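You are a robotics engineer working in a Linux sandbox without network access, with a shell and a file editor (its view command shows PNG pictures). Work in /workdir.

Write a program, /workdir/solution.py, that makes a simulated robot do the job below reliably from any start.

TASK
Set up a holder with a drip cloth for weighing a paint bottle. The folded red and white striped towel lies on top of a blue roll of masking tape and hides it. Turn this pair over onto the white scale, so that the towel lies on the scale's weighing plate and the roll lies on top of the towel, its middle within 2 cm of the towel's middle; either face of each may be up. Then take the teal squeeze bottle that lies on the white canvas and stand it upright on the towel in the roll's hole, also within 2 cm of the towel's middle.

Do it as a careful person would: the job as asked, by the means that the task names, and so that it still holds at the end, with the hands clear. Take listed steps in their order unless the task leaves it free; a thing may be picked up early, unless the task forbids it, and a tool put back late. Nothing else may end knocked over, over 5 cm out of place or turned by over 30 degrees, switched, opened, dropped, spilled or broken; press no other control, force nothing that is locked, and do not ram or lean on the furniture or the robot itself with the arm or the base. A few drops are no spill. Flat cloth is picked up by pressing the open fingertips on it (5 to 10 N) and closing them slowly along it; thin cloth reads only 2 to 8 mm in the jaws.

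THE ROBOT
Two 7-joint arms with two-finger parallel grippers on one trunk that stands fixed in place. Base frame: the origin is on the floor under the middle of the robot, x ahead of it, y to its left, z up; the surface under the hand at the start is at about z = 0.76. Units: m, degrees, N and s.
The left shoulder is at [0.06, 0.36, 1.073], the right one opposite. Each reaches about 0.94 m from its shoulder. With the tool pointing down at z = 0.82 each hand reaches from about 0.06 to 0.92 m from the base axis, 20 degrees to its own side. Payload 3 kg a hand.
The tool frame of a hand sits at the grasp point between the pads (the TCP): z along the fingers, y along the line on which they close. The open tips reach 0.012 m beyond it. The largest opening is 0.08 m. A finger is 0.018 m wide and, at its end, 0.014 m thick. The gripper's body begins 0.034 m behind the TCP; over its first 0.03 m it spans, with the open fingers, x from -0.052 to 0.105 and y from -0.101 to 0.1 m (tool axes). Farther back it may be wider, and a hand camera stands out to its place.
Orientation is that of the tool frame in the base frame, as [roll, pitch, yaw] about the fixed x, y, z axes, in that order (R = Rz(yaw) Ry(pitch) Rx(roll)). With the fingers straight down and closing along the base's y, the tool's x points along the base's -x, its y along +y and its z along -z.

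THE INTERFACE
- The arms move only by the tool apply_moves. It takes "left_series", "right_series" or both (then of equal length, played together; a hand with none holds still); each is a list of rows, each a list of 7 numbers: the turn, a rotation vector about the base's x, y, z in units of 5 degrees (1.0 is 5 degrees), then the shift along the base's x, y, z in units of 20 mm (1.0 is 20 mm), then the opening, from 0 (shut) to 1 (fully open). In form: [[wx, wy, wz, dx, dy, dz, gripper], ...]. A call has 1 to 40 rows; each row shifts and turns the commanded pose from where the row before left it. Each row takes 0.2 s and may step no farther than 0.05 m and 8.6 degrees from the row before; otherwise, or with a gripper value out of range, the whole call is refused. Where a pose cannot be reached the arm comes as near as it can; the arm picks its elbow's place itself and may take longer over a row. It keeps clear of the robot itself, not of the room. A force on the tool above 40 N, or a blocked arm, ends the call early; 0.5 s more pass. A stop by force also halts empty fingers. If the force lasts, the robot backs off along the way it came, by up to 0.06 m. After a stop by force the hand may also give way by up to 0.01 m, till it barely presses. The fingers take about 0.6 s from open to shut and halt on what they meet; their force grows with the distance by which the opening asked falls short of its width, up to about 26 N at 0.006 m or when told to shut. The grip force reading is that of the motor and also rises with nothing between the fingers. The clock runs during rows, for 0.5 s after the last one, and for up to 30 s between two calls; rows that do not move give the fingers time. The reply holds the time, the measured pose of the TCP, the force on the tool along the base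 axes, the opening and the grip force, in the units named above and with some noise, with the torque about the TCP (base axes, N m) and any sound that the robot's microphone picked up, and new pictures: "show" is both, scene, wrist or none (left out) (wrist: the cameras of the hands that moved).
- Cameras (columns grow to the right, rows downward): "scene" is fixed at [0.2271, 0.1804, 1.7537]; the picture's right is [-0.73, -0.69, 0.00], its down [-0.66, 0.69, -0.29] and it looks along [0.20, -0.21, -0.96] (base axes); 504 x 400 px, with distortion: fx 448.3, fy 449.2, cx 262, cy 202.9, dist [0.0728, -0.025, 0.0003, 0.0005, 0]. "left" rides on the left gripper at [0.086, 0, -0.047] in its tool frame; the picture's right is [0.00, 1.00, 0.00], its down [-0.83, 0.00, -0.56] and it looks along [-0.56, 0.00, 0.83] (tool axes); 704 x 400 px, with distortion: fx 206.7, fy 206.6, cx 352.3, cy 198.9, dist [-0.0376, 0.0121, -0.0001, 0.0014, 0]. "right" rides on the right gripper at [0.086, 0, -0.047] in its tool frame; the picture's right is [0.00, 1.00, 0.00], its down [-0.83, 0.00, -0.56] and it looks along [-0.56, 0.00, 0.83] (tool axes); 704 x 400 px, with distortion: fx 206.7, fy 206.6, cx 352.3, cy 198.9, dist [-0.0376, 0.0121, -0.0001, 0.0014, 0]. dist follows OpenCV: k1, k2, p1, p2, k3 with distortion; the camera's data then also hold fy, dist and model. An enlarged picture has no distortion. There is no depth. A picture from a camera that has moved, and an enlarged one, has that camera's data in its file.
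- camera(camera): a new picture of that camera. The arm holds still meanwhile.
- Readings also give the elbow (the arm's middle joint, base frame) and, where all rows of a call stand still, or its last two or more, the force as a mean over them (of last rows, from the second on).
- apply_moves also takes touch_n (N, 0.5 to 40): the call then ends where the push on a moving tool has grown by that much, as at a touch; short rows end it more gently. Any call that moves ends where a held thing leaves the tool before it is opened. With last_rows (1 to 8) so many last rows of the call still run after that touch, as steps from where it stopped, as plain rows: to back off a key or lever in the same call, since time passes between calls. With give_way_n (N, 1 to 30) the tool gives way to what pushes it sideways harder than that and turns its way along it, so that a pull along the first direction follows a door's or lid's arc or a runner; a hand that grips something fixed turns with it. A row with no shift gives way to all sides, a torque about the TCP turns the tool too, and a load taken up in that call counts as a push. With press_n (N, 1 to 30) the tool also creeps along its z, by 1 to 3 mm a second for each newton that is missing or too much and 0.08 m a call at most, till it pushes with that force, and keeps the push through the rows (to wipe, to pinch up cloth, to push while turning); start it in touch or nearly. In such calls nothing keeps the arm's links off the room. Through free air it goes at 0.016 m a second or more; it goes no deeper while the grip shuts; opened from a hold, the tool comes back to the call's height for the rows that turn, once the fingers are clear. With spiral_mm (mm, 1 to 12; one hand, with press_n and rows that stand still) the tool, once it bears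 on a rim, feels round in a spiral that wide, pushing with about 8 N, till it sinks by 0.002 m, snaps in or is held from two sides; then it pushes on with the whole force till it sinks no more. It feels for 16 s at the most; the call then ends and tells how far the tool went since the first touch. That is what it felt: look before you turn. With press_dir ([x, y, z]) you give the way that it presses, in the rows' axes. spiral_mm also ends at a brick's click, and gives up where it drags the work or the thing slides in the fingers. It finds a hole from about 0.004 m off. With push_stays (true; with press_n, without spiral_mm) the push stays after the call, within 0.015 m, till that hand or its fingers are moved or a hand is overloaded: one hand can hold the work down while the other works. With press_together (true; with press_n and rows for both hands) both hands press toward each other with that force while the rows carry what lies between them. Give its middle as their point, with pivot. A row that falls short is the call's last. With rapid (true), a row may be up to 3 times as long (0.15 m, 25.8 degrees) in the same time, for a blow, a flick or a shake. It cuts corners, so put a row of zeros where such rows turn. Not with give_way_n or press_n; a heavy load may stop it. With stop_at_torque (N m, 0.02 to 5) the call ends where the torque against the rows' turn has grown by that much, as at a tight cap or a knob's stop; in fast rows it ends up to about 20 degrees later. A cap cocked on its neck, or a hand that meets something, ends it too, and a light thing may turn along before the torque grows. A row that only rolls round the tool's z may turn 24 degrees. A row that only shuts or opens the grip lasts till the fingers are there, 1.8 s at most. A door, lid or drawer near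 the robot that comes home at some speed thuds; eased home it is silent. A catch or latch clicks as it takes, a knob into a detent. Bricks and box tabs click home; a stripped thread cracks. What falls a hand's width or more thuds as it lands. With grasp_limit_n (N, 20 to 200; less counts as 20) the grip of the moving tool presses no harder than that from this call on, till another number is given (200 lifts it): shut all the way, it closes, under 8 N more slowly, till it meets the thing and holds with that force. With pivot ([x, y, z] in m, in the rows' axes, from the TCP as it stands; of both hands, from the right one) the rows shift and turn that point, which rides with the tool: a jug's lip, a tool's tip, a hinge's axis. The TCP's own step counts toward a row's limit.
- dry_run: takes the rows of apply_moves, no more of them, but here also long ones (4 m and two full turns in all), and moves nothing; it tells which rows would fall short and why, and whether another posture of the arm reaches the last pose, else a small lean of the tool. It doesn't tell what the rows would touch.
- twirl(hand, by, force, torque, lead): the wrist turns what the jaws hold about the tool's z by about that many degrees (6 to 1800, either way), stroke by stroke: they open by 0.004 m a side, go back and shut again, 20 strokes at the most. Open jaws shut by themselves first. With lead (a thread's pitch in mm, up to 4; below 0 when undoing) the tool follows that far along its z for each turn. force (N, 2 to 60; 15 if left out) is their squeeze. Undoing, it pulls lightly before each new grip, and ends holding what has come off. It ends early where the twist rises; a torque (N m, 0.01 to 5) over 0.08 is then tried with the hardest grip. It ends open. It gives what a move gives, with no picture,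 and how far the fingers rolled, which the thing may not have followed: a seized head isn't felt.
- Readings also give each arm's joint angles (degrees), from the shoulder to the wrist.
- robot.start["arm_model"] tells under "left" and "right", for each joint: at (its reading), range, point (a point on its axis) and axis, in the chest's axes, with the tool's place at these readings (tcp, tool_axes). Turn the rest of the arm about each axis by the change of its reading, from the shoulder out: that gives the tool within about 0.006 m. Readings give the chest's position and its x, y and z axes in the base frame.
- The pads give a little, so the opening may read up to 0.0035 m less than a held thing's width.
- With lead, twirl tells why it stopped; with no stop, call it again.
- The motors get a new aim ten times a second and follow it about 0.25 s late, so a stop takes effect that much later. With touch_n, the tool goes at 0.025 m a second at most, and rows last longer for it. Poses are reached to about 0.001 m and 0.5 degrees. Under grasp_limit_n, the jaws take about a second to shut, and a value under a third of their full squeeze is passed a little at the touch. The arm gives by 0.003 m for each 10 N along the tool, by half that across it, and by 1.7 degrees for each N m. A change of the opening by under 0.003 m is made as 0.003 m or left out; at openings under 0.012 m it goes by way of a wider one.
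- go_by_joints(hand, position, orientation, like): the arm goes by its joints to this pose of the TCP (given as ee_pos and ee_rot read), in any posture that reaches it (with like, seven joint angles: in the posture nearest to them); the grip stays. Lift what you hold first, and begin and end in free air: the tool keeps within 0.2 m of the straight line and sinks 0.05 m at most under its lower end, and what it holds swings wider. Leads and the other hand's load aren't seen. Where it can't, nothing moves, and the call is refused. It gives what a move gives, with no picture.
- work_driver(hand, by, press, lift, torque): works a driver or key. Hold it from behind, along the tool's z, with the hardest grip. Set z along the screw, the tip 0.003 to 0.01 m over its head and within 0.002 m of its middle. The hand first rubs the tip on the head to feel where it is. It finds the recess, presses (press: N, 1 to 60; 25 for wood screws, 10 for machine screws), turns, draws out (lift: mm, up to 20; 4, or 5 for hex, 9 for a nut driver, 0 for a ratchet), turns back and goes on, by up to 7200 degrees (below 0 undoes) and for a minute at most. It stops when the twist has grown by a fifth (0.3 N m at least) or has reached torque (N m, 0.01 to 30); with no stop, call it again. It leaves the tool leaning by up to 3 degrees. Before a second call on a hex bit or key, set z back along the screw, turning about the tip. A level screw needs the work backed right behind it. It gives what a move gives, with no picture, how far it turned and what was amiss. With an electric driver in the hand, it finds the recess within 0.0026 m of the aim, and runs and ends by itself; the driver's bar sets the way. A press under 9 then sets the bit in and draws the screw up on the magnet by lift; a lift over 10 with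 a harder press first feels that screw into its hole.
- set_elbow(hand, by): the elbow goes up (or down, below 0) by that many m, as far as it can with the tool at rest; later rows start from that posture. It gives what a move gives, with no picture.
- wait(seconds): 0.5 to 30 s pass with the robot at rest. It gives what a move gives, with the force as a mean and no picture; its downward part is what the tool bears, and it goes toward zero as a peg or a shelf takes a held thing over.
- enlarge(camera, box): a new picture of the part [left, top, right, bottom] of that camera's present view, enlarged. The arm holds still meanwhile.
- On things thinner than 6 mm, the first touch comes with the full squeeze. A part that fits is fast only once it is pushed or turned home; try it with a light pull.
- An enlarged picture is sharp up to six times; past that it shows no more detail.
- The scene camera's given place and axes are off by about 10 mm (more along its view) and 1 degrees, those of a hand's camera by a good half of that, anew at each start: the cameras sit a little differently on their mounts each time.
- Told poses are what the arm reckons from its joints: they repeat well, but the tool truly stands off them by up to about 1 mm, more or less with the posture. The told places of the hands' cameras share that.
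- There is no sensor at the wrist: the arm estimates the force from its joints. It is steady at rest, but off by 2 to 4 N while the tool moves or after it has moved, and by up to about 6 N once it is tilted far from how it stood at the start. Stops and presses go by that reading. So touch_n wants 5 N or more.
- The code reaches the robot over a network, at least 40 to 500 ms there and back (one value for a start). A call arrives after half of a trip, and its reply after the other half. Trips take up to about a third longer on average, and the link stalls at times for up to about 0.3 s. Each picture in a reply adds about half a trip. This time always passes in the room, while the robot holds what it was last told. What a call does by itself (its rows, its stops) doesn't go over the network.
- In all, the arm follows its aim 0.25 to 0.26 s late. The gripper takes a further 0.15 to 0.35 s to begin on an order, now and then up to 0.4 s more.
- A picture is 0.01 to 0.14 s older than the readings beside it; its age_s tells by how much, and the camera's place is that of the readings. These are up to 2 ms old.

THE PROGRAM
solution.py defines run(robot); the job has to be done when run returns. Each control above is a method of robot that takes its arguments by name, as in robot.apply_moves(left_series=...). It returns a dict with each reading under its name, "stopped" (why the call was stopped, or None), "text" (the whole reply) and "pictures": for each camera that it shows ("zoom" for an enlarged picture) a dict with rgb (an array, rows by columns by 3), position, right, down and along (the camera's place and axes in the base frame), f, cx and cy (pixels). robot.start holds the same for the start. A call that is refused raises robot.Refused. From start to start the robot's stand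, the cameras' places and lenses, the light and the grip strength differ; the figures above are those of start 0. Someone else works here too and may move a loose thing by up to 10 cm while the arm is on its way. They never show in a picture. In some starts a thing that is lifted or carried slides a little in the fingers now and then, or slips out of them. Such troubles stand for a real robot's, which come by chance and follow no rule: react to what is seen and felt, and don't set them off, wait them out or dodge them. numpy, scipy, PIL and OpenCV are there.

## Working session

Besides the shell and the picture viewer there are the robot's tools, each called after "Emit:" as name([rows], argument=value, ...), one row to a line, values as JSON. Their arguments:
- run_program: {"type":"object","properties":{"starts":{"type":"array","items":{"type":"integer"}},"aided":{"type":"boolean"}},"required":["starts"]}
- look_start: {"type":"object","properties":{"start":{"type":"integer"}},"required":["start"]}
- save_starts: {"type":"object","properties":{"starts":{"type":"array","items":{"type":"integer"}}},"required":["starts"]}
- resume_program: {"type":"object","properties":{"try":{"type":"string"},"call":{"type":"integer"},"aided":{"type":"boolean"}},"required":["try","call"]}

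Start 0 reads:
clock: 0.0
left_ee_pos: [0.5012, 0.2893, 1.0442]
left_ee_rot: [-180.0, 0.0, 180.0]
left_wrist_force: [0.0, 0.0, 0.0]
left_torque: [0.0, 0.0, 0.0]
left_finger_gap: 0.0799
left_grip_force: 0.0
left_joint angles: [4.8, -15.6, 4.1, 139.8, 1.3, 55.7, 8.0]
left_elbow: [0.054, 0.3549, 1.3989]
right_ee_pos: [0.4821, -0.0517, 1.0309]
right_ee_rot: [-180.0, -0.1, -180.0]
right_wrist_force: [0.0, 0.0, 0.0]
right_torque: [0.0, 0.0, 0.0]
right_finger_gap: 0.0799
right_grip_force: 0.1
right_joint angles: [31.1, -1.7, 5.0, 126.8, 0.2, 55.0, 36.0]
right_elbow: [0.119, -0.3159, 1.391]
chest position: [0.0, 0.0002, 1.073]
chest axes: [[1.0, -0.0002, 0.0], [0.0002, 1.0, 0.0], [0.0, 0.0, 1.0]]
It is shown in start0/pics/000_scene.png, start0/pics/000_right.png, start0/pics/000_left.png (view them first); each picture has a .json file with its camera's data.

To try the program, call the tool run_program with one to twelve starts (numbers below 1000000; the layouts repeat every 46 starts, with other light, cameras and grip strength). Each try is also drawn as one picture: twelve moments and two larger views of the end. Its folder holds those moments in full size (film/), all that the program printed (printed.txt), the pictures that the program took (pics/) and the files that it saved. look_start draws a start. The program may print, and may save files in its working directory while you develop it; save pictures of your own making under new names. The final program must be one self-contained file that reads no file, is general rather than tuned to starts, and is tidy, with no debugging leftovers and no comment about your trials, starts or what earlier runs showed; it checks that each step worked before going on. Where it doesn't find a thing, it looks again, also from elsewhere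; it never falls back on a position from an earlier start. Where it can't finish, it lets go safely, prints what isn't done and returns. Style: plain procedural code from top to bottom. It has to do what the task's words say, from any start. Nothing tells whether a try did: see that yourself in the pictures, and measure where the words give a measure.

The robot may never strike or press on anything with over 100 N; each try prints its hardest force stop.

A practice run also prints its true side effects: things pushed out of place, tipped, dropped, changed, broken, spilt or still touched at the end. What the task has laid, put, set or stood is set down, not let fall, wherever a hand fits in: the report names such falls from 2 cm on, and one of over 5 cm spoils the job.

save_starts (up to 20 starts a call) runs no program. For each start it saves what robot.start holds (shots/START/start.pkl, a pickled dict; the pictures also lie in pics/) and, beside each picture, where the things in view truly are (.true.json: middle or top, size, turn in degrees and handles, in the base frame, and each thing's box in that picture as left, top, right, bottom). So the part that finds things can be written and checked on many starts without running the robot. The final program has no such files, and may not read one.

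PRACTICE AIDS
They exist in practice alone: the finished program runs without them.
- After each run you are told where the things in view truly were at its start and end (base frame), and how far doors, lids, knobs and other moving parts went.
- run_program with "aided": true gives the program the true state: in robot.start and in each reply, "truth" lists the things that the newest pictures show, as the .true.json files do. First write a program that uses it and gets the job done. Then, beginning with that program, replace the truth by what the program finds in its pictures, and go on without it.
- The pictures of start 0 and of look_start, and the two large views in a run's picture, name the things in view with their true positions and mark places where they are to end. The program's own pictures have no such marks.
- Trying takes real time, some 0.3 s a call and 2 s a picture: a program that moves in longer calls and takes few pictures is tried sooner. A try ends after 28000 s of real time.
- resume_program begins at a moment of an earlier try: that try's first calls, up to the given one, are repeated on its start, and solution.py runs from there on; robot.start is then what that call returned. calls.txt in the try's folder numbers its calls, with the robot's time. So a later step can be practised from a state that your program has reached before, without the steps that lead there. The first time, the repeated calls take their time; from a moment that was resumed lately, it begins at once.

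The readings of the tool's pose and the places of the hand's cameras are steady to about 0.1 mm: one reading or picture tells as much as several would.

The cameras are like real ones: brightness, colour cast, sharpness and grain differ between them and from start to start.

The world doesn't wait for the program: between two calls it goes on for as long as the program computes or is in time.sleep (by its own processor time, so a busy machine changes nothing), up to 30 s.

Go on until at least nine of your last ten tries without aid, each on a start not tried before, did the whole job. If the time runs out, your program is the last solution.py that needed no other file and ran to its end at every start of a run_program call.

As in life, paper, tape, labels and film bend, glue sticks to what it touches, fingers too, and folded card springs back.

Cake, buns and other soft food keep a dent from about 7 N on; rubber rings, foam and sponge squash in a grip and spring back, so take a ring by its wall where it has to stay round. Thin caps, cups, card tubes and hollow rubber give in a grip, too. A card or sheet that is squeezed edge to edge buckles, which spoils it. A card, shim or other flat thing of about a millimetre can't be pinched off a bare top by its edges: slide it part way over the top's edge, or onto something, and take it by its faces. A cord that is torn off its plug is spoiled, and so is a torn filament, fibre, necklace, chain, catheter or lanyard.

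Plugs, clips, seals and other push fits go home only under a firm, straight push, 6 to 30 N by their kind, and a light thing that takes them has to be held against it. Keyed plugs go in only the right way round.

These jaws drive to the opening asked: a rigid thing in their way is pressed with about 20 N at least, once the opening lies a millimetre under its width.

```bash
cd /workdir; ls -laR . | head -50; cat start0/pics/*.json; nproc; free -g; python3 -c "import cv2, scipy, numpy; print(cv2.__version__, scipy.__version__, numpy.__version__)"
```

```text
.:
total 16
drwxr-xr-x  4 agent agent 4096 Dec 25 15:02 .
drwxr-xr-x 22 root  root  4096 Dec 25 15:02 ..
drwxr-xr-x  2 agent agent 4096 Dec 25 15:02 pics
drwxr-xr-x  3 agent agent 4096 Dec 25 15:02 start0

./pics:
total 8
drwxr-xr-x 2 agent agent 4096 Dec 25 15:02 .
drwxr-xr-x 4 agent agent 4096 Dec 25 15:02 ..

./start0:
total 12
drwxr-xr-x 3 agent agent 4096 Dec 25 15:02 .
drwxr-xr-x 4 agent agent 4096 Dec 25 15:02 ..
drwxr-xr-x 2 agent agent 4096 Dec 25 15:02 pics

./start0/pics:
total 968
drwxr-xr-x 2 agent agent   4096 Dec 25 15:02 .
drwxr-xr-x 3 agent agent   4096 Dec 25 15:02 ..
-rw-r--r-- 1 agent agent    275 Jan  1  1970 000_left.json
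-rw-r--r-- 1 agent agent 328774 Jan  1  1970 000_left.png
-rw-r--r-- 1 agent agent    275 Jan  1  1970 000_right.json
-rw-r--r-- 1 agent agent 350913 Jan  1  1970 000_right.png
-rw-r--r-- 1 agent agent    275 Jan  1  1970 000_scene.json
-rw-r--r-- 1 agent agent 285671 Jan  1  1970 000_scene.png
{"position": [0.4157, 0.2893, 1.0913], "right": [0.0007, 1.0, 0.0002], "down": [0.8268, -0.0007, 0.5625], "along": [0.5625, -0.0001, -0.8268], "f": 206.7, "cx": 352.3, "cy": 198.9, "fy": 206.6, "dist": [-0.0376, 0.0121, -0.0001, 0.0014, 0], "model": "radial", "age_s": 0.024}{"position": [0.396, -0.0514, 1.0792], "right": [0.0004, 1.0, -0.0008], "down": [0.8273, 0.0002, 0.5617], "along": [0.5617, -0.0009, -0.8273], "f": 206.7, "cx": 352.3, "cy": 198.9, "fy": 206.6, "dist": [-0.0376, 0.0121, -0.0001, 0.0014, 0], "model": "radial", "age_s": 0.032}{"position": [0.2271, 0.1804, 1.7537], "right": [-0.7259, -0.6878, 0.0], "down": [-0.6582, 0.6946, -0.2902], "along": [0.1996, -0.2107, -0.957], "f": 448.3, "cx": 262.0, "cy": 202.9, "fy": 449.2, "dist": [0.0728, -0.025, 0.0003, 0.0005, 0], "model": "radial", "age_s": 0.029}2
               total        used        free      shared  buff/cache   available
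Mem:               3           0           3           0           0           3
Swap:              0           0           0
4.12.0 1.16.1 2.3.5
```

View /workdir/start0/pics/000_scene.png

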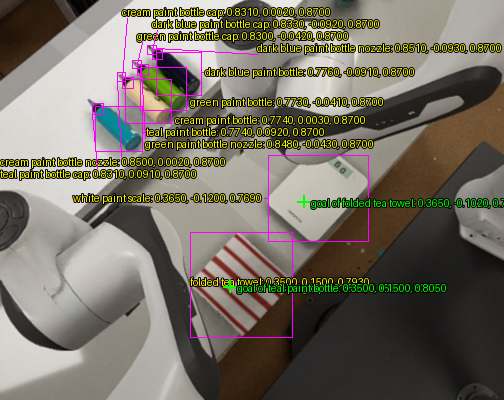

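View /workdir/start0/pics/000_right.png

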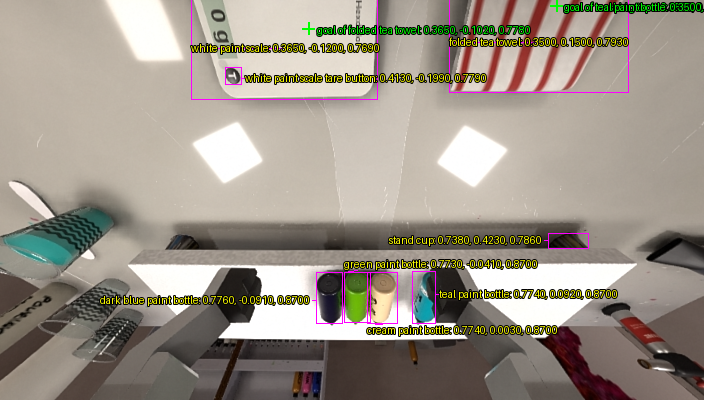

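View /workdir/start0/pics/000_left.png

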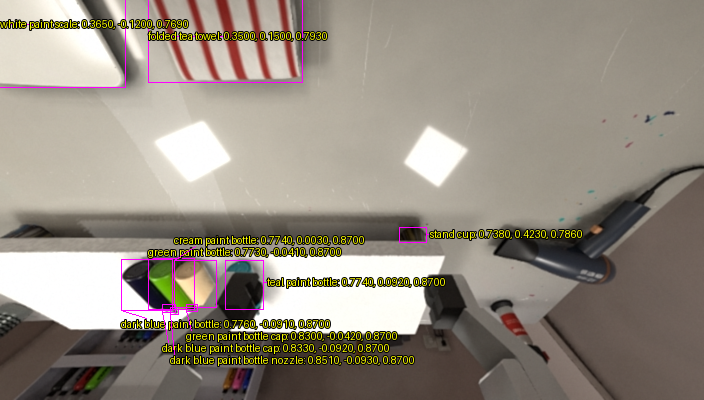

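Emit:
save_starts(starts=[0,1,2,3,4,5,6,7,8,9,10,11,12,13,14,15,16,17,18,19])

```text
shots/0: start.pkl, pics/000_scene.true.json, pics/000_right.true.json, pics/000_left.true.json
shots/1: start.pkl, pics/000_scene.true.json, pics/000_right.true.json, pics/000_left.true.json
shots/2: start.pkl, pics/000_scene.true.json, pics/000_right.true.json, pics/000_left.true.json
shots/3: start.pkl, pics/000_scene.true.json, pics/000_right.true.json, pics/000_left.true.json
shots/4: start.pkl, pics/000_scene.true.json, pics/000_right.true.json, pics/000_left.true.json
shots/5: start.pkl, pics/000_scene.true.json, pics/000_right.true.json, pics/000_left.true.json
shots/6: start.pkl, pics/000_scene.true.json, pics/000_right.true.json, pics/000_left.true.json
shots/7: start.pkl, pics/000_scene.true.json, pics/000_right.true.json, pics/000_left.true.json
shots/8: start.pkl, pics/000_scene.true.json, pics/000_right.true.json, pics/000_left.true.json
shots/9: start.pkl, pics/000_scene.true.json, pics/000_right.true.json, pics/000_left.true.json
shots/10: start.pkl, pics/000_scene.true.json, pics/000_right.true.json, pics/000_left.true.json
shots/11: start.pkl, pics/000_scene.true.json, pics/000_right.true.json, pics/000_left.true.json
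shots/12: start.pkl, pics/000_scene.true.json, pics/000_right.true.json, pics/000_left.true.json
shots/13: start.pkl, pics/000_scene.true.json, pics/000_right.true.json, pics/000_left.true.json
shots/14: start.pkl, pics/000_scene.true.json, pics/000_right.true.json, pics/000_left.true.json
shots/15: start.pkl, pics/000_scene.true.json, pics/000_right.true.json, pics/000_left.true.json
shots/16: start.pkl, pics/000_scene.true.json, pics/000_right.true.json, pics/000_left.true.json
shots/17: start.pkl, pics/000_scene.true.json, pics/000_right.true.json, pics/000_left.true.json
shots/18: start.pkl, pics/000_scene.true.json, pics/000_right.true.json, pics/000_left.true.json
shots/19: start.pkl, pics/000_scene.true.json, pics/000_right.true.json, pics/000_left.true.json
```

```bash
cd /workdir; ls shots/0 shots/0/pics; cat shots/0/pics/000_scene.true.json; echo; cat shots/0/pics/000_right.true.json; echo;  python3 -c "
import pickle
d=pickle.load(open('shots/0/start.pkl','rb'))
for k,v in d.items():
    if k=='pictures':
        for c,p in v.items():
            print(c,{a:(b if a!='rgb' else b.shape) for a,b in p.items()})
    else: print(k,v)
"
```

```text
shots/0:
pics
start.pkl

shots/0/pics:
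000_left.json
000_left.png
000_left.true.json
000_right.json
000_right.png
000_right.true.json
000_scene.json
000_scene.png
000_scene.true.json
{"time_s": 0.0, "things": [{"name": "folded tea towel", "centre": [0.35, 0.15, 0.793], "size": [0.158, 0.164, 0.017], "yaw": -90.0, "tilt": 0, "foot_top_z": [0.784, 0.802], "box": [190, 232, 292, 337]}, {"name": "white paint scale pan", "top": [0.365, -0.102, 0.778], "size": [0.126, 0.12], "yaw": 0.0}, {"name": "teal paint bottle", "centre": [0.774, 0.092, 0.87], "size": [0.044, 0.043, 0.122], "yaw": -91.0, "tilt": 90, "foot_top_z": [0.848, 0.892], "box": [95, 106, 142, 151]}, {"name": "white paint scale", "centre": [0.365, -0.12, 0.769], "size": [0.15, 0.2, 0.018], "yaw": 0.0, "tilt": 0, "foot_top_z": [0.76, 0.778], "box": [268, 155, 368, 241]}, {"name": "white paint scale tare button", "centre": [0.413, -0.199, 0.779], "handles": [[0.413, -0.199, 0.781]], "moves": "slides", "axis": [0.0, 0.0, -1.0], "now": -0.0, "shut_open": [0.0, 0.002]}, {"name": "green paint bottle", "centre": [0.773, -0.041, 0.87], "size": [0.044, 0.043, 0.122], "yaw": -91.0, "tilt": 90, "foot_top_z": [0.848, 0.892], "box": [140, 67, 186, 110]}, {"name": "dark blue paint bottle", "centre": [0.776, -0.091, 0.87], "size": [0.044, 0.043, 0.122], "yaw": -92.0, "tilt": 90, "foot_top_z": [0.848, 0.892], "box": [156, 52, 201, 95]}, {"name": "cream paint bottle", "centre": [0.774, 0.003, 0.87], "size": [0.044, 0.043, 0.122], "yaw": -91.0, "tilt": 90, "foot_top_z": [0.848, 0.892], "box": [125, 79, 171, 123]}, {"name": "stand cup", "centre": [0.738, 0.423, 0.786], "size": [0.058, 0.056, 0.051], "yaw": -80.0, "tilt": 180, "foot_top_z": [0.76, 0.811]}, {"name": "green paint bottle cap", "centre": [0.83, -0.042, 0.87], "size": [0.024, 0.023, 0.014], "yaw": -91.0, "tilt":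 90, "foot_top_z": [0.858, 0.882], "box": [137, 64, 148, 75]}, {"name": "dark blue paint bottle cap", "centre": [0.833, -0.092, 0.87], "size": [0.024, 0.023, 0.014], "yaw": -92.0, "tilt": 90, "foot_top_z": [0.858, 0.882], "box": [152, 49, 162, 59]}, {"name": "cream paint bottle cap", "centre": [0.831, 0.002, 0.87], "size": [0.024, 0.023, 0.014], "yaw": -91.0, "tilt": 90, "foot_top_z": [0.858, 0.882], "box": [122, 77, 133, 88]}, {"name": "green paint bottle nozzle", "centre": [0.848, -0.043, 0.87], "handles": [[0.844, -0.043, 0.87]], "moves": "turns", "axis": [1.0, -0.02, 0.0], "pivot": [0.838, -0.042, 0.87], "now": 0.0, "shut_open": [0.0, 180.0], "box": [132, 60, 141, 68]}, {"name": "dark blue paint bottle nozzle", "centre": [0.851, -0.093, 0.87], "handles": [[0.847, -0.093, 0.87]], "moves": "turns", "axis": [1.0, -0.03, 0.0], "pivot": [0.841, -0.093, 0.87], "now": 0.0, "shut_open": [0.0, 180.0], "box": [147, 45, 156, 54]}, {"name": "cream paint bottle nozzle", "centre": [0.85, 0.002, 0.87], "handles": [[0.846, 0.002, 0.87]], "moves": "turns", "axis": [1.0, -0.02, 0.0], "pivot": [0.84, 0.002, 0.87], "now": 0.0, "shut_open": [0.0, 180.0], "box": [117, 72, 125, 81]}, {"name": "teal paint bottle cap", "centre": [0.831, 0.091, 0.87], "size": [0.024, 0.023, 0.014], "yaw": -91.0, "tilt": 90, "foot_top_z": [0.858, 0.882], "box": [92, 103, 103, 114]}]}
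{"time_s": 0.0, "things": [{"name": "folded tea towel", "centre": [0.35, 0.15, 0.793], "size": [0.158, 0.164, 0.017], "yaw": -90.0, "tilt": 0, "foot_top_z": [0.784, 0.802], "box": [449, -9, 628, 92]}, {"name": "white paint scale pan", "top": [0.365, -0.102, 0.778], "size": [0.126, 0.12], "yaw": 0.0}, {"name": "teal paint bottle", "centre": [0.774, 0.092, 0.87], "size": [0.044, 0.043, 0.122], "yaw": -91.0, "tilt": 90, "foot_top_z": [0.848, 0.892], "box": [412, 271, 435, 323]}, {"name": "white paint scale", "centre": [0.365, -0.12, 0.769], "size": [0.15, 0.2, 0.018], "yaw": 0.0, "tilt": 0, "foot_top_z": [0.76, 0.778], "box": [191, -5, 377, 99]}, {"name": "white paint scale tare button", "centre": [0.413, -0.199, 0.779], "handles": [[0.413, -0.199, 0.781]], "moves": "slides", "axis": [0.0, 0.0, -1.0], "now": -0.0, "shut_open": [0.0, 0.002], "box": [225, 67, 241, 84]}, {"name": "green paint bottle", "centre": [0.773, -0.041, 0.87], "size": [0.044, 0.043, 0.122], "yaw": -91.0, "tilt": 90, "foot_top_z": [0.848, 0.892], "box": [344, 272, 370, 322]}, {"name": "dark blue paint bottle", "centre": [0.776, -0.091, 0.87], "size": [0.044, 0.043, 0.122], "yaw": -92.0, "tilt": 90, "foot_top_z": [0.848, 0.892], "box": [316, 272, 342, 323]}, {"name": "cream paint bottle", "centre": [0.774, 0.003, 0.87], "size": [0.044, 0.043, 0.122], "yaw": -91.0, "tilt": 90, "foot_top_z": [0.848, 0.892], "box": [367, 272, 397, 323]}, {"name": "stand cup", "centre": [0.738, 0.423, 0.786], "size": [0.058, 0.056, 0.051], "yaw": -80.0, "tilt": 180, "foot_top_z": [0.76, 0.811], "box": [548, 233, 588, 248]}, {"name": "green paint bottle cap", "centre": [0.83, -0.042, 0.87], "size": [0.024, 0.023, 0.014], "yaw": -91.0, "tilt": 90, "foot_top_z": [0.858, 0.882]}, {"name": "dark blue paint bottle cap", "centre": [0.833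, -0.092, 0.87], "size": [0.024, 0.023, 0.014], "yaw": -92.0, "tilt": 90, "foot_top_z": [0.858, 0.882]}, {"name": "cream paint bottle cap", "centre": [0.831, 0.002, 0.87], "size": [0.024, 0.023, 0.014], "yaw": -91.0, "tilt": 90, "foot_top_z": [0.858, 0.882]}, {"name": "green paint bottle nozzle", "centre": [0.848, -0.043, 0.87], "handles": [[0.844, -0.043, 0.87]], "moves": "turns", "axis": [1.0, -0.02, 0.0], "pivot": [0.838, -0.042, 0.87], "now": 0.0, "shut_open": [0.0, 180.0]}, {"name": "dark blue paint bottle nozzle", "centre": [0.851, -0.093, 0.87], "handles": [[0.847, -0.093, 0.87]], "moves": "turns", "axis": [1.0, -0.03, 0.0], "pivot": [0.841, -0.093, 0.87], "now": 0.0, "shut_open": [0.0, 180.0]}, {"name": "cream paint bottle nozzle", "centre": [0.85, 0.002, 0.87], "handles": [[0.846, 0.002, 0.87]], "moves": "turns", "axis": [1.0, -0.02, 0.0], "pivot": [0.84, 0.002, 0.87], "now": 0.0, "shut_open": [0.0, 180.0]}, {"name": "teal paint bottle cap", "centre": [0.831, 0.091, 0.87], "size": [0.024, 0.023, 0.014], "yaw": -91.0, "tilt": 90, "foot_top_z": [0.858, 0.882]}]}
stopped None
text clock: 0.0
left_ee_pos: [0.5012, 0.2893, 1.0442]
left_ee_rot: [-180.0, 0.0, 180.0]
left_wrist_force: [0.0, 0.0, 0.0]
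left_torque: [0.0, 0.0, 0.0]
left_finger_gap: 0.0799
left_grip_force: 0.0
left_joint angles: [4.8, -15.6, 4.1, 139.8, 1.3, 55.7, 8.0]
left_elbow: [0.054, 0.3549, 1.3989]
right_ee_pos: [0.4821, -0.0517, 1.0309]
right_ee_rot: [-180.0, -0.1, -180.0]
right_wrist_force: [0.0, 0.0, 0.0]
right_torque: [0.0, 0.0, 0.0]
right_finger_gap: 0.0799
right_grip_force: 0.1
right_joint angles: [31.1, -1.7, 5.0, 126.8, 0.2, 55.0, 36.0]
right_elbow: [0.119, -0.3159, 1.391]
chest position: [0.0, 0.0002, 1.073]
chest axes: [[1.0, -0.0002, 0.0], [0.0002, 1.0, 0.0], [0.0, 0.0, 1.0]]
clock 0.0
left_ee_pos [0.5012, 0.2893, 1.0442]
left_ee_rot [-180.0, 0.0, 180.0]
left_wrist_force [0.0, 0.0, 0.0]
left_torque [0.0, 0.0, 0.0]
left_finger_gap 0.0799
left_grip_force 0.0
left_joint angles [4.8, -15.6, 4.1, 139.8, 1.3, 55.7, 8.0]
left_elbow [0.054, 0.3549, 1.3989]
right_ee_pos [0.4821, -0.0517, 1.0309]
right_ee_rot [-180.0, -0.1, -180.0]
right_wrist_force [0.0, 0.0, 0.0]
right_torque [0.0, 0.0, 0.0]
right_finger_gap 0.0799
right_grip_force 0.1
right_joint angles [31.1, -1.7, 5.0, 126.8, 0.2, 55.0, 36.0]
right_elbow [0.119, -0.3159, 1.391]
chest position [0.0, 0.0002, 1.073]
chest axes [[1.0, -0.0002, 0.0], [0.0002, 1.0, 0.0], [0.0, 0.0, 1.0]]
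scene {'position': array([0.2271, 0.1804, 1.7537]), 'right': array([-0.7259, -0.6878,  0.    ]), 'down': array([-0.6582,  0.6946, -0.2902]), 'along': array([ 0.1996, -0.2107, -0.957 ]), 'f': 448.3, 'cx': 262.0, 'cy': 202.9, 'fy': 449.2, 'dist': array([ 0.0728, -0.025 ,  0.0003,  0.0005,  0.    ]), 'model': 'radial', 'age_s': 0.029, 'rgb': (400, 504, 3)}
right {'position': array([ 0.396 , -0.0514,  1.0792]), 'right': array([ 4.e-04,  1.e+00, -8.e-04]), 'down': array([8.273e-01, 2.000e-04, 5.617e-01]), 'along': array([ 0.5617, -0.0009, -0.8273]), 'f': 206.7, 'cx': 352.3, 'cy': 198.9, 'fy': 206.6, 'dist': array([-0.0376,  0.0121, -0.0001,  0.0014,  0.    ]), 'model': 'radial', 'age_s': 0.032, 'rgb': (400, 704, 3)}
left {'position': array([0.4157, 0.2893, 1.0913]), 'right': array([7.e-04, 1.e+00, 2.e-04]), 'down': array([ 8.268e-01, -7.000e-04,  5.625e-01]), 'along': array([ 5.625e-01, -1.000e-04, -8.268e-01]), 'f': 206.7, 'cx': 352.3, 'cy': 198.9, 'fy': 206.6, 'dist': array([-0.0376,  0.0121, -0.0001,  0.0014,  0.    ]), 'model': 'radial', 'age_s': 0.024, 'rgb': (400, 704, 3)}
arm_model {'left': {'at': [4.84, -15.55, 4.09, 139.83, 1.32, 55.71, 8.05], 'range': [[-164.0, 164.0], [-99.0, 99.0], [-164.0, 164.0], [6.0, 174.0], [-164.0, 164.0], [-33.0, 179.0], [-209.0, 119.0]], 'point': [[0.06, 0.36, 0.0], [0.06, 0.36, 0.0], [-0.0244, 0.3671, 0.3044], [0.0541, 0.3546, 0.3265], [0.4139, 0.3019, 0.1782], [0.4139, 0.3019, 0.1782], [0.501, 0.2896, 0.0712]], 'axis': [[0.0, 0.0, -1.0], [0.0844, 0.9964, 0.0], [0.2672, -0.0226, -0.9634], [0.1526, 0.9881, 0.0191], [-0.8179, 0.1154, 0.5636], [0.1398, 0.9902, 0.0001], [0.0002, -0.0001, 1.0]], 'slides': [False, False, False, False, False, False, False], 'tcp': [0.501, 0.2896, -0.0288], 'tool_axes': [[-1.0, -0.0001, 0.0002], [-0.0001, 1.0, 0.0001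], [-0.0002, 0.0001, -1.0]]}, 'right': {'at': [31.1, -1.67, 5.02, 126.75, 0.19, 54.99, 35.96], 'range': [[-164.0, 164.0], [-99.0, 99.0], [-164.0, 164.0], [6.0, 174.0], [-164.0, 164.0], [-33.0, 179.0], [-209.0, 119.0]], 'point': [[0.06, -0.36, 0.0], [0.06, -0.36, 0.0], [0.0521, -0.3647, 0.3159], [0.1187, -0.3161, 0.3183], [0.4111, -0.1033, 0.165], [0.4111, -0.1033, 0.165], [0.4821, -0.0516, 0.0579]], 'axis': [[0.0, 0.0, 1.0], [-0.5165, 0.8563, 0.0], [-0.0249, -0.015, 0.9996], [-0.5895, 0.8078, -0.0025], [0.6618, 0.4811, -0.5749], [-0.5879, 0.8089, 0.0001], [-0.0013, -0.0007, -1.0]], 'slides': [False, False, False, False, False, False, False], 'tcp': [0.482, -0.0517, -0.0421], 'tool_axes': [[-1.0, -0.0008, 0.0013], [-0.0008, 1.0, -0.0007], [-0.0013, -0.0007, -1.0]]}}
```

Emit:
save_starts(starts=[20,21,22,23,24,25,26,27,28,29,30,31,32,33])

```text
shots/20: start.pkl, pics/000_scene.true.json, pics/000_right.true.json, pics/000_left.true.json
shots/21: start.pkl, pics/000_scene.true.json, pics/000_right.true.json, pics/000_left.true.json
shots/22: start.pkl, pics/000_scene.true.json, pics/000_right.true.json, pics/000_left.true.json
shots/23: start.pkl, pics/000_scene.true.json, pics/000_right.true.json, pics/000_left.true.json
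shots/24: start.pkl, pics/000_scene.true.json, pics/000_right.true.json, pics/000_left.true.json
shots/25: start.pkl, pics/000_scene.true.json, pics/000_right.true.json, pics/000_left.true.json
shots/26: start.pkl, pics/000_scene.true.json, pics/000_right.true.json, pics/000_left.true.json
shots/27: start.pkl, pics/000_scene.true.json, pics/000_right.true.json, pics/000_left.true.json
shots/28: start.pkl, pics/000_scene.true.json, pics/000_right.true.json, pics/000_left.true.json
shots/29: start.pkl, pics/000_scene.true.json, pics/000_right.true.json, pics/000_left.true.json
shots/30: start.pkl, pics/000_scene.true.json, pics/000_right.true.json, pics/000_left.true.json
shots/31: start.pkl, pics/000_scene.true.json, pics/000_right.true.json, pics/000_left.true.json
shots/32: start.pkl, pics/000_scene.true.json, pics/000_right.true.json, pics/000_left.true.json
shots/33: start.pkl, pics/000_scene.true.json, pics/000_right.true.json, pics/000_left.true.json
```

```bash
cd /workdir; cat > tab.py <<'E'
import json,glob,pickle,os
for s in sorted(int(x) for x in os.listdir('shots')):
    th={}
    for c in ['left','right','scene']:
        for t in json.load(open(f'shots/{s}/pics/000_{c}.true.json'))['things']: th[t['name']]=t
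    d=pickle.load(open(f'shots/{s}/start.pkl','rb'))
    print(s,'L',d['left_ee_pos'],'R',d['right_ee_pos'],'chest',d['chest position'],'cam',d['pictures']['scene']['position'])
    for n,t in th.items():
        if 'cap' in n or 'nozzle' in n or 'tare' in n: continue
        print('    ',n,t.get('centre',t.get('top')),t.get('size'),t.get('yaw'),t.get('tilt'),t.get('foot_top_z'))
E
python3 tab.py | head -150
```

```text
0 L [0.5012, 0.2893, 1.0442] R [0.4821, -0.0517, 1.0309] chest [0.0, 0.0002, 1.073] cam [0.2271 0.1804 1.7537]
     folded tea towel [0.35, 0.15, 0.793] [0.158, 0.164, 0.017] -90.0 0 [0.784, 0.802]
     white paint scale pan [0.365, -0.102, 0.778] [0.126, 0.12] 0.0 None None
     teal paint bottle [0.774, 0.092, 0.87] [0.044, 0.043, 0.122] -91.0 90 [0.848, 0.892]
     white paint scale [0.365, -0.12, 0.769] [0.15, 0.2, 0.018] 0.0 0 [0.76, 0.778]
     green paint bottle [0.773, -0.041, 0.87] [0.044, 0.043, 0.122] -91.0 90 [0.848, 0.892]
     dark blue paint bottle [0.776, -0.091, 0.87] [0.044, 0.043, 0.122] -92.0 90 [0.848, 0.892]
     cream paint bottle [0.774, 0.003, 0.87] [0.044, 0.043, 0.122] -91.0 90 [0.848, 0.892]
     stand cup [0.738, 0.423, 0.786] [0.058, 0.056, 0.051] -80.0 180 [0.76, 0.811]
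1 L [0.5085, 0.4699, 1.0306] R [0.4805, -0.0673, 1.0199] chest [-0.0002, 0.0, 1.0732] cam [0.4788 0.0981 1.8385]
     folded tea towel [0.4, 0.2, 0.793] [0.158, 0.164, 0.017] -90.0 0 [0.784, 0.802]
     white paint scale pan [0.415, -0.052, 0.778] [0.126, 0.12] 0.0 None None
     teal paint bottle [0.824, 0.142, 0.87] [0.044, 0.043, 0.122] -91.0 90 [0.848, 0.892]
     white paint scale [0.415, -0.07, 0.769] [0.15, 0.2, 0.018] 0.0 0 [0.76, 0.778]
     dark blue paint bottle [0.826, -0.041, 0.87] [0.044, 0.043, 0.122] -92.0 90 [0.848, 0.892]
     stand cup [0.788, 0.473, 0.786] [0.058, 0.056, 0.051] -80.0 180 [0.76, 0.811]
     green paint bottle [0.823, 0.009, 0.87] [0.044, 0.043, 0.122] -91.0 90 [0.848, 0.892]
     cream paint bottle [0.824, 0.053, 0.87] [0.044, 0.043, 0.122] -91.0 90 [0.848, 0.892]
2 L [0.5637, 0.3653, 1.0117] R [0.5826, -0.1132, 1.0462] chest [0.0, -0.0001, 1.073] cam [0.5398 0.2194 1.8051]
     folded tea towel [0.45, 0.15, 0.793] [0.158, 0.164, 0.017] -90.0 0 [0.784, 0.802]
     white paint scale pan [0.465, -0.102, 0.778] [0.126, 0.12] 0.0 None None
     teal paint bottle [0.874, 0.092, 0.87] [0.044, 0.043, 0.122] -91.0 90 [0.848, 0.892]
     white paint scale [0.465, -0.12, 0.769] [0.15, 0.2, 0.018] 0.0 0 [0.76, 0.778]
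     dark blue paint bottle [0.876, -0.09, 0.87] [0.044, 0.043, 0.122] -92.0 90 [0.848, 0.892]
     green paint bottle [0.873, -0.041, 0.87] [0.044, 0.043, 0.122] -91.0 90 [0.848, 0.892]
     cream paint bottle [0.874, 0.003, 0.87] [0.044, 0.043, 0.122] -91.0 90 [0.848, 0.892]
     stand cup [0.837, 0.423, 0.786] [0.058, 0.056, 0.051] -80.0 180 [0.76, 0.811]
     canvas [0.95, 0.0, 0.83] [0.914, 0.305, 0.037] -90.0 0 [0.811, 0.848]
3 L [0.4882, 0.3091, 1.0268] R [0.5802, -0.2241, 1.0327] chest [0.0002, 0.0001, 1.0729] cam [0.2799 0.0845 1.7637]
     folded tea towel [0.4, 0.1, 0.793] [0.158, 0.164, 0.017] -90.0 0 [0.784, 0.802]
     white paint scale pan [0.415, -0.152, 0.778] [0.126, 0.12] 0.0 None None
     teal paint bottle [0.824, 0.042, 0.87] [0.044, 0.043, 0.122] -91.0 90 [0.848, 0.892]
     dark blue paint bottle [0.826, -0.141, 0.87] [0.044, 0.043, 0.122] -92.0 90 [0.848, 0.892]
     white paint scale [0.415, -0.17, 0.769] [0.15, 0.2, 0.018] 0.0 0 [0.76, 0.778]
     green paint bottle [0.823, -0.091, 0.87] [0.044, 0.043, 0.122] -91.0 90 [0.848, 0.892]
     cream paint bottle [0.824, -0.047, 0.87] [0.044, 0.043, 0.122] -91.0 90 [0.848, 0.892]
     stand cup [0.787, -0.475, 0.786] [0.058, 0.056, 0.051] -10.0 180 [0.76, 0.811]
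4 L [0.5225, 0.3977, 1.0363] R [0.405, -0.0652, 1.1082] chest [-0.0, 0.0, 1.073] cam [0.228  0.1403 1.7749]
     folded tea towel [0.4, 0.15, 0.793] [0.158, 0.164, 0.017] -90.0 0 [0.784, 0.802]
     white paint scale pan [0.415, -0.102, 0.778] [0.126, 0.12] 0.0 None None
     teal paint bottle [0.824, 0.092, 0.87] [0.044, 0.043, 0.122] -91.0 90 [0.848, 0.892]
     white paint scale [0.415, -0.12, 0.769] [0.15, 0.2, 0.018] 0.0 0 [0.76, 0.778]
     stand cup [0.788, 0.423, 0.786] [0.058, 0.056, 0.051] -80.0 180 [0.76, 0.811]
5 L [0.4384, 0.2776, 1.0109] R [0.6308, -0.1216, 1.0602] chest [0.0, -0.0, 1.0729] cam [ 0.1136 -0.123   2.0759]
     folded tea towel [0.35, 0.15, 0.793] [0.158, 0.164, 0.017] -90.0 0 [0.784, 0.802]
     white paint scale pan [0.365, -0.102, 0.778] [0.126, 0.12] 0.0 None None
     teal paint bottle [0.774, 0.092, 0.87] [0.044, 0.043, 0.122] -91.0 90 [0.848, 0.892]
     dark blue paint bottle [0.776, -0.09, 0.87] [0.044, 0.043, 0.122] -92.0 90 [0.848, 0.892]
     green paint bottle [0.773, -0.041, 0.87] [0.044, 0.043, 0.122] -91.0 90 [0.848, 0.892]
     cream paint bottle [0.774, 0.003, 0.87] [0.044, 0.043, 0.122] -91.0 90 [0.848, 0.892]
     canvas [0.85, 0.0, 0.83] [0.914, 0.305, 0.037] -90.0 0 [0.811, 0.848]
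6 L [0.5528, 0.4271, 1.0529] R [0.501, -0.1141, 1.0749] chest [-0.0, 0.0002, 1.0731] cam [0.3621 0.1027 1.8135]
     folded tea towel [0.4, 0.2, 0.793] [0.158, 0.164, 0.017] -90.0 0 [0.784, 0.802]
     white paint scale pan [0.415, -0.052, 0.778] [0.126, 0.12] 0.0 None None
     teal paint bottle [0.824, 0.142, 0.87] [0.044, 0.043, 0.122] -91.0 90 [0.848, 0.892]
     white paint scale [0.415, -0.07, 0.769] [0.15, 0.2, 0.018] 0.0 0 [0.76, 0.778]
     stand cup [0.788, 0.473, 0.786] [0.058, 0.056, 0.051] -80.0 180 [0.76, 0.811]
     dark blue paint bottle [0.826, -0.041, 0.87] [0.044, 0.043, 0.122] -92.0 90 [0.848, 0.892]
     green paint bottle [0.823, 0.009, 0.87] [0.044, 0.043, 0.122] -91.0 90 [0.848, 0.892]
     cream paint bottle [0.824, 0.053, 0.87] [0.044, 0.043, 0.122] -91.0 90 [0.848, 0.892]
7 L [0.5323, 0.3849, 1.0634] R [0.48, -0.0703, 1.012] chest [-0.0001, 0.0001, 1.073] cam [0.2586 0.2711 1.7466]
     folded tea towel [0.45, 0.15, 0.793] [0.158, 0.164, 0.017] -90.0 0 [0.784, 0.802]
     white paint scale pan [0.465, -0.102, 0.778] [0.126, 0.12] 0.0 None None
     teal paint bottle [0.874, 0.092, 0.87] [0.044, 0.043, 0.122] -91.0 90 [0.848, 0.892]
     white paint scale [0.465, -0.12, 0.769] [0.15, 0.2, 0.018] 0.0 0 [0.76, 0.778]
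     green paint bottle [0.873, -0.041, 0.87] [0.044, 0.043, 0.122] -91.0 90 [0.848, 0.892]
     stand cup [0.838, 0.423, 0.786] [0.058, 0.056, 0.051] -80.0 180 [0.76, 0.811]
     dark blue paint bottle [0.876, -0.091, 0.87] [0.044, 0.043, 0.122] -92.0 90 [0.848, 0.892]
     cream paint bottle [0.874, 0.003, 0.87] [0.044, 0.043, 0.122] -91.0 90 [0.848, 0.892]
8 L [0.6019, 0.284, 1.0924] R [0.506, -0.118, 1.0573] chest [0.0002, -0.0002, 1.073] cam [0.1866 0.0858 1.7265]
     folded tea towel [0.4, 0.1, 0.793] [0.158, 0.164, 0.017] -90.0 0 [0.784, 0.802]
     white paint scale pan [0.415, -0.152, 0.778] [0.126, 0.12] 0.0 None None
     teal paint bottle [0.824, 0.042, 0.87] [0.044, 0.043, 0.122] -91.0 90 [0.848, 0.892]
     white paint scale [0.415, -0.17, 0.769] [0.15, 0.2, 0.018] 0.0 0 [0.76, 0.778]
     green paint bottle [0.823, -0.091, 0.87] [0.044, 0.043, 0.122] -91.0 90 [0.848, 0.892]
     dark blue paint bottle [0.826, -0.141, 0.87] [0.044, 0.043, 0.122] -92.0 90 [0.848, 0.892]
     stand cup [0.788, 0.373, 0.786] [0.058, 0.056, 0.051] -80.0 180 [0.76, 0.811]
     cream paint bottle [0.824, -0.047, 0.87] [0.044, 0.043, 0.122] -91.0 90 [0.848, 0.892]
9 L [0.464, 0.3353, 1.0402] R [0.5057, -0.154, 1.1022] chest [-0.0, 0.0001, 1.0729] cam [0.3821 0.0541 1.7955]
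     folded tea towel [0.4, 0.15, 0.793] [0.158, 0.164, 0.017] -90.0 0 [0.784, 0.802]
     white paint scale pan [0.415, -0.102, 0.778] [0.126, 0.12] 0.0 None None
     teal paint bottle [0.824, 0.092, 0.87] [0.044, 0.043, 0.122] -91.0 90 [0.848, 0.892]
     white paint scale [0.415, -0.12, 0.769] [0.15, 0.2, 0.018] 0.0 0 [0.76, 0.778]
     dark blue paint bottle [0.826, -0.09, 0.87] [0.044, 0.043, 0.122] -92.0 90 [0.848, 0.892]
     green paint bottle [0.823, -0.041, 0.87] [0.044, 0.043, 0.122] -91.0 90 [0.848, 0.892]
     cream paint bottle [0.824, 0.003, 0.87] [0.044, 0.043, 0.122] -91.0 90 [0.848, 0.892]
     stand cup [0.787, 0.423, 0.786] [0.058, 0.056, 0.051] -80.0 180 [0.76, 0.811]
10 L [0.406, 0.3314, 1.0919] R [0.5205, -0.1308, 1.0156] chest [-0.0001, 0.0001, 1.0732] cam [0.1374 0.1906 1.7347]
     folded tea towel [0.35, 0.15, 0.793] [0.158, 0.164, 0.017] -90.0 0 [0.784, 0.802]
     white paint scale pan [0.365, -0.102, 0.778] [0.126, 0.12] 0.0 None None
     teal paint bottle [0.774, 0.092, 0.87] [0.044, 0.043, 0.122] -91.0 90 [0.848, 0.892]
     white paint scale [0.365, -0.12, 0.769] [0.15, 0.2, 0.018] 0.0 0 [0.76, 0.778]
     dark blue paint bottle [0.776, -0.091, 0.87] [0.044, 0.043, 0.122] -92.0 90 [0.848, 0.892]
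     green paint bottle [0.773, -0.041, 0.87] [0.044, 0.043, 0.122] -91.0 90 [0.848, 0.892]
     cream paint bottle [0.774, 0.003, 0.87] [0.044, 0.043, 0.122] -91.0 90 [0.848, 0.892]
     canvas [0.85, 0.0, 0.83] [0.914, 0.305, 0.037] -90.0 0 [0.811, 0.848]
11 L [0.4017, 0.3688, 1.0104] R [0.5909, -0.0289, 1.0645] chest [-0.0001, -0.0, 1.073] cam [ 0.1047 -0.0142  2.0802]
     folded tea towel [0.4, 0.2, 0.793] [0.158, 0.164, 0.017] -90.0 0 [0.784, 0.802]
     white paint scale pan [0.415, -0.052, 0.778] [0.126, 0.12] 0.0 None None
     teal paint bottle [0.824, 0.142, 0.87] [0.044, 0.043, 0.122] -91.0 90 [0.848, 0.892]
     green paint bottle [0.823, 0.009, 0.87] [0.044, 0.043, 0.122] -91.0 90 [0.848, 0.892]
     dark blue paint bottle [0.826, -0.04, 0.87] [0.044, 0.043, 0.122] -92.0 90 [0.848, 0.892]
     cream paint bottle [0.824, 0.053, 0.87] [0.044, 0.043, 0.122] -91.0 90 [0.848, 0.892]
     white paint scale [0.415, -0.07, 0.769] [0.15, 0.2, 0.018] 0.0 0 [0.76, 0.778]
     canvas [0.9, 0.05, 0.83] [0.914, 0.305, 0.037] -90.0 0 [0.811, 0.848]
12 L [0.524, 0.3368, 1.0249] R [0.4994, -0.1194, 1.0315] chest [-0.0, 0.0, 1.0728] cam [0.2728 0.2105 1.744 ]
     folded tea towel [0.45, 0.15, 0.793] [0.158, 0.164, 0.017] -90.0 0 [0.784, 0.802]
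     white paint scale pan [0.465, -0.102, 0.778] [0.126, 0.12] 0.0 None None
     teal paint bottle [0.874, 0.092, 0.87] [0.044, 0.043, 0.122] -91.0 90 [0.848, 0.892]
     white paint scale [0.465, -0.12, 0.769] [0.15, 0.2, 0.018] 0.0 0 [0.76, 0.778]
     stand cup [0.838, 0.423, 0.786] [0.058, 0.056, 0.051] -80.0 180 [0.76, 0.811]
     dark blue paint bottle [0.876, -0.091, 0.87] [0.044, 0.043, 0.122] -92.0 90 [0.848, 0.892]
     green paint bottle [0.873, -0.041, 0.87] [0.044, 0.043, 0.122] -91.0 90 [0.848, 0.892]
     cream paint bottle [0.874, 0.003, 0.87] [0.044, 0.043, 0.122] -91.0 90 [0.848, 0.892]
13 L [0.5519, 0.3391, 1.0527] R [0.5676, -0.1512, 1.0769] chest [-0.0, -0.0, 1.0732] cam [ 0.2623 -1.1091  1.1253]
     folded tea towel [0.4, 0.1, 0.793] [0.158, 0.164, 0.017] -90.0 0 [0.784, 0.802]
     white paint scale pan [0.415, -0.152, 0.778] [0.126, 0.12] 0.0 None None
     masking tape [0.4, 0.1, 0.772] [0.112, 0.112, 0.025] -90.0 0 [0.76, 0.785]
     teal paint bottle [0.824, 0.042, 0.87] [0.044, 0.043, 0.122] -91.0 90 [0.848, 0.892]
     dark blue paint bottle [0.826, -0.141, 0.87] [0.044, 0.043, 0.122] -92.0 90 [0.848, 0.892]
     green paint bottle [0.823, -0.091, 0.87] [0.044, 0.043, 0.122] -91.0 90 [0.848, 0.892]
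     cream paint bottle [0.824, -0.047, 0.87] [0.044, 0.043, 0.122] -91.0 90 [0.848, 0.892]
     white paint scale [0.415, -0.17, 0.769] [0.15, 0.2, 0.018] 0.0 0 [0.76, 0.778]
     stand cup [0.788, 0.373, 0.786] [0.058, 0.056, 0.051] -80.0 180 [0.76, 0.811]
14 L [0.5539, 0.3846, 1.037] R [0.5235, -0.1732, 1.0082] chest [-0.0, 0.0001, 1.0729] cam [0.4047 0.1444 1.8095]
     folded tea towel [0.4, 0.15, 0.793] [0.158, 0.164, 0.017] -90.0 0 [0.784, 0.802]
     white paint scale pan [0.415, -0.102, 0.778] [0.126, 0.12] 0.0 None None
     masking tape [0.4, 0.15, 0.772] [0.112, 0.112, 0.025] -90.0 0 [0.76, 0.785]
     teal paint bottle [0.824, 0.092, 0.87] [0.044, 0.043, 0.122] -91.0 90 [0.848, 0.892]
     white paint scale [0.415, -0.12, 0.769] [0.15, 0.2, 0.018] 0.0 0 [0.76, 0.778]
     dark blue paint bottle [0.826, -0.091, 0.87] [0.044, 0.043, 0.122] -92.0 90 [0.848, 0.892]
     stand cup [0.787, -0.425, 0.786] [0.058, 0.056, 0.051] -10.0 180 [0.76, 0.811]
     green paint bottle [0.823, -0.041, 0.87] [0.044, 0.043, 0.122] -91.0 90 [0.848, 0.892]
     cream paint bottle [0.824, 0.003, 0.87] [0.044, 0.043, 0.122] -91.0 90 [0.848, 0.892]
15 L [0.4382, 0.3435, 0.9997] R [0.6688, -0.196, 1.0422] chest [-0.0, 0.0001, 1.0729] cam [0.2171 0.261  1.7427]
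     folded tea towel [0.35, 0.15, 0.793] [0.158, 0.164, 0.017] -90.0 0 [0.784, 0.802]
     white paint scale pan [0.365, -0.102, 0.778] [0.126, 0.12] 0.0 None None
     teal paint bottle [0.774, 0.092, 0.87] [0.044, 0.043, 0.122] -91.0 90 [0.848, 0.892]
     dark blue paint bottle [0.776, -0.09, 0.87] [0.044, 0.043, 0.122] -92.0 90 [0.848, 0.892]
     green paint bottle [0.773, -0.041, 0.87] [0.044, 0.043, 0.122] -91.0 90 [0.848, 0.892]
     cream paint bottle [0.774, 0.003, 0.87] [0.044, 0.043, 0.122] -91.0 90 [0.848, 0.892]
     canvas [0.85, 0.0, 0.83] [0.914, 0.305, 0.037] -90.0 0 [0.811, 0.848]
     stand cup [0.738, -0.425, 0.786] [0.058, 0.056, 0.051] -10.0 180 [0.76, 0.811]
16 L [0.4474, 0.345, 1.0253] R [0.6075, -0.1245, 1.0477] chest [-0.0002, 0.0001, 1.073] cam [0.5324 0.2022 1.7988]
     folded tea towel [0.4, 0.2, 0.793] [0.158, 0.164, 0.017] -90.0 0 [0.784, 0.802]
     white paint scale pan [0.415, -0.052, 0.778] [0.126, 0.12] 0.0 None None
     teal paint bottle [0.824, 0.142, 0.87] [0.044, 0.043, 0.122] -91.0 90 [0.848, 0.892]
     dark blue paint bottle [0.826, -0.041, 0.87] [0.044, 0.043, 0.122] -92.0 90 [0.848, 0.892]
     green paint bottle [0.823, 0.009, 0.87] [0.044, 0.043, 0.122] -91.0 90 [0.848, 0.892]
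     cream paint bottle [0.824, 0.053, 0.87] [0.044, 0.043, 0.122] -91.0 90 [0.848, 0.892]Traceback (most recent call last):
  File "/workdir/tab.py", line 10, in <module>
    print('    ',n,t.get('centre',t.get('top')),t.get('size'),t.get('yaw'),t.get('tilt'),t.get('foot_top_z'))
    ~~~~~^^^^^^^^^^^^^^^^^^^^^^^^^^^^^^^^^^^^^^^^^^^^^^^^^^^^^^^^^^^^^^^^^^^^^^^^^^^^^^^^^^^^^^^^^^^^^^^^^^^^
BrokenPipeError: [Errno 32] Broken pipe
```

```bash
cd /workdir; cat > tab.py <<'E'
import json,glob,pickle,os
names=set()
for s in sorted(int(x) for x in os.listdir('shots')):
    th={}
    for c in ['left','right','scene']:
        for t in json.load(open(f'shots/{s}/pics/000_{c}.true.json'))['things']: th[t['name']]=t
    names|=set(th)
    d=pickle.load(open(f'shots/{s}/start.pkl','rb'))
    g=lambda n:(th[n].get('centre',th[n].get('top'))[:2],th[n].get('yaw')) if n in th else None
    print(s,'cam',d['pictures']['scene']['position'].round(2),g('folded tea towel'),g('masking tape'),g('white paint scale'),g('teal paint bottle'), d['pictures']['left']['f'],d['pictures']['left']['rgb'].shape[:2])
print(names)
E
python3 tab.py
python3 -c "
import pickle,numpy as np,cv2
ims=[]
for s in range(0,20):
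    d=pickle.load(open(f'shots/{s}/start.pkl','rb'))
    im=cv2.resize(d['pictures']['scene']['rgb'],(378,300)); cv2.putText(im,str(s),(5,20),0,0.7,(255,255,0),2); ims.append(im)
cv2.imwrite('m.png',np.vstack([np.hstack(ims[i:i+5]) for i in range(0,20,5)])[:,:,::-1])
"
```

```text
0 cam [0.23 0.18 1.75] ([0.35, 0.15], -90.0) None ([0.365, -0.12], 0.0) ([0.774, 0.092], -91.0) 206.7 (400, 704)
1 cam [0.48 0.1  1.84] ([0.4, 0.2], -90.0) None ([0.415, -0.07], 0.0) ([0.824, 0.142], -91.0) 206.7 (400, 704)
2 cam [0.54 0.22 1.81] ([0.45, 0.15], -90.0) None ([0.465, -0.12], 0.0) ([0.874, 0.092], -91.0) 206.7 (400, 704)
3 cam [0.28 0.08 1.76] ([0.4, 0.1], -90.0) None ([0.415, -0.17], 0.0) ([0.824, 0.042], -91.0) 206.7 (400, 704)
4 cam [0.23 0.14 1.77] ([0.4, 0.15], -90.0) None ([0.415, -0.12], 0.0) ([0.824, 0.092], -91.0) 206.7 (400, 704)
5 cam [ 0.11 -0.12  2.08] ([0.35, 0.15], -90.0) None None ([0.774, 0.092], -91.0) 206.7 (400, 704)
6 cam [0.36 0.1  1.81] ([0.4, 0.2], -90.0) None ([0.415, -0.07], 0.0) ([0.824, 0.142], -91.0) 206.7 (400, 704)
7 cam [0.26 0.27 1.75] ([0.45, 0.15], -90.0) None ([0.465, -0.12], 0.0) ([0.874, 0.092], -91.0) 206.7 (400, 704)
8 cam [0.19 0.09 1.73] ([0.4, 0.1], -90.0) None ([0.415, -0.17], 0.0) ([0.824, 0.042], -91.0) 206.7 (400, 704)
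9 cam [0.38 0.05 1.8 ] ([0.4, 0.15], -90.0) None ([0.415, -0.12], 0.0) ([0.824, 0.092], -91.0) 206.7 (400, 704)
10 cam [0.14 0.19 1.73] ([0.35, 0.15], -90.0) None ([0.365, -0.12], 0.0) ([0.774, 0.092], -91.0) 206.7 (400, 704)
11 cam [ 0.1  -0.01  2.08] ([0.4, 0.2], -90.0) None ([0.415, -0.07], 0.0) ([0.824, 0.142], -91.0) 206.7 (400, 704)
12 cam [0.27 0.21 1.74] ([0.45, 0.15], -90.0) None ([0.465, -0.12], 0.0) ([0.874, 0.092], -91.0) 206.7 (400, 704)
13 cam [ 0.26 -1.11  1.13] ([0.4, 0.1], -90.0) ([0.4, 0.1], -90.0) ([0.415, -0.17], 0.0) ([0.824, 0.042], -91.0) 206.7 (400, 704)
14 cam [0.4  0.14 1.81] ([0.4, 0.15], -90.0) ([0.4, 0.15], -90.0) ([0.415, -0.12], 0.0) ([0.824, 0.092], -91.0) 206.7 (400, 704)
15 cam [0.22 0.26 1.74] ([0.35, 0.15], -90.0) None None ([0.774, 0.092], -91.0) 206.7 (400, 704)
16 cam [0.53 0.2  1.8 ] ([0.4, 0.2], -90.0) None ([0.415, -0.07], 0.0) ([0.824, 0.142], -91.0) 206.7 (400, 704)
17 cam [0.29 0.23 1.76] ([0.45, 0.15], -90.0) None ([0.465, -0.12], 0.0) ([0.874, 0.092], -91.0) 206.7 (400, 704)
18 cam [0.19 0.05 1.71] ([0.4, 0.1], -90.0) None ([0.415, -0.17], 0.0) ([0.824, 0.042], -91.0) 206.7 (400, 704)
19 cam [0.43 0.15 1.79] ([0.4, 0.15], -90.0) None ([0.415, -0.12], 0.0) ([0.824, 0.092], -91.0) 206.7 (400, 704)
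20 cam [ 0.22 -0.07  1.76] ([0.35, 0.15], -90.0) None ([0.365, -0.12], 0.0) ([0.774, 0.092], -91.0) 206.7 (400, 704)
21 cam [0.78 0.26 1.77] ([0.4, 0.2], -90.0) None ([0.415, -0.07], 0.0) ([0.824, 0.142], -91.0) 206.7 (400, 704)
22 cam [0.56 0.2  1.81] ([0.45, 0.15], -90.0) None ([0.465, -0.12], 0.0) ([0.874, 0.092], -91.0) 206.7 (400, 704)
23 cam [ 0.4  -0.    1.77] ([0.4, 0.1], -90.0) None ([0.415, -0.17], 0.0) ([0.824, 0.042], -91.0) 206.7 (400, 704)
24 cam [0.37 0.15 1.78] ([0.4, 0.15], -90.0) None None ([0.824, 0.092], -91.0) 206.7 (400, 704)
25 cam [0.27 0.18 1.77] ([0.35, 0.15], -90.0) None ([0.365, -0.12], 0.0) ([0.774, 0.092], -91.0) 206.7 (400, 704)
26 cam [0.5  0.33 1.83] ([0.4, 0.2], -90.0) None ([0.415, -0.07], 0.0) ([0.824, 0.142], -91.0) 206.7 (400, 704)
27 cam [0.48 0.2  1.79] ([0.45, 0.15], -90.0) None ([0.465, -0.12], 0.0) ([0.874, 0.092], -91.0) 206.7 (400, 704)
28 cam [0.27 0.24 2.11] ([0.4, 0.1], -90.0) ([0.4, 0.1], -90.0) ([0.415, -0.17], 0.0) ([0.824, 0.042], -91.0) 206.7 (400, 704)
29 cam [ 0.2  -1.06  1.12] ([0.4, 0.15], -90.0) ([0.4, 0.15], -90.0) None ([0.824, 0.092], -91.0) 206.7 (400, 704)
30 cam [0.4  0.19 1.82] ([0.4, 0.2], -90.0) None ([0.415, -0.07], 0.0) ([0.824, 0.142], -91.0) 206.7 (400, 704)
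31 cam [0.32 0.04 1.76] ([0.45, 0.15], -90.0) None ([0.465, -0.12], 0.0) ([0.874, 0.092], -91.0) 206.7 (400, 704)
32 cam [0.46 0.07 1.78] ([0.4, 0.1], -90.0) None ([0.415, -0.17], 0.0) ([0.824, 0.042], -91.0) 206.7 (400, 704)
33 cam [0.79 0.02 1.77] ([0.4, 0.15], -90.0) None ([0.415, -0.12], 0.0) ([0.824, 0.092], -91.0) 206.7 (400, 704)
{'canvas', 'stand cup', 'white paint scale', 'teal paint bottle nozzle', 'teal paint bottle', 'green paint bottle nozzle', 'green paint bottle', 'folded tea towel', 'white paint scale pan', 'dark blue paint bottle', 'cream paint bottle cap', 'green paint bottle cap', 'cream paint bottle', 'cream paint bottle nozzle', 'teal paint bottle cap', 'masking tape', 'dark blue paint bottle cap', 'white paint scale tare button', 'dark blue paint bottle nozzle'}
```

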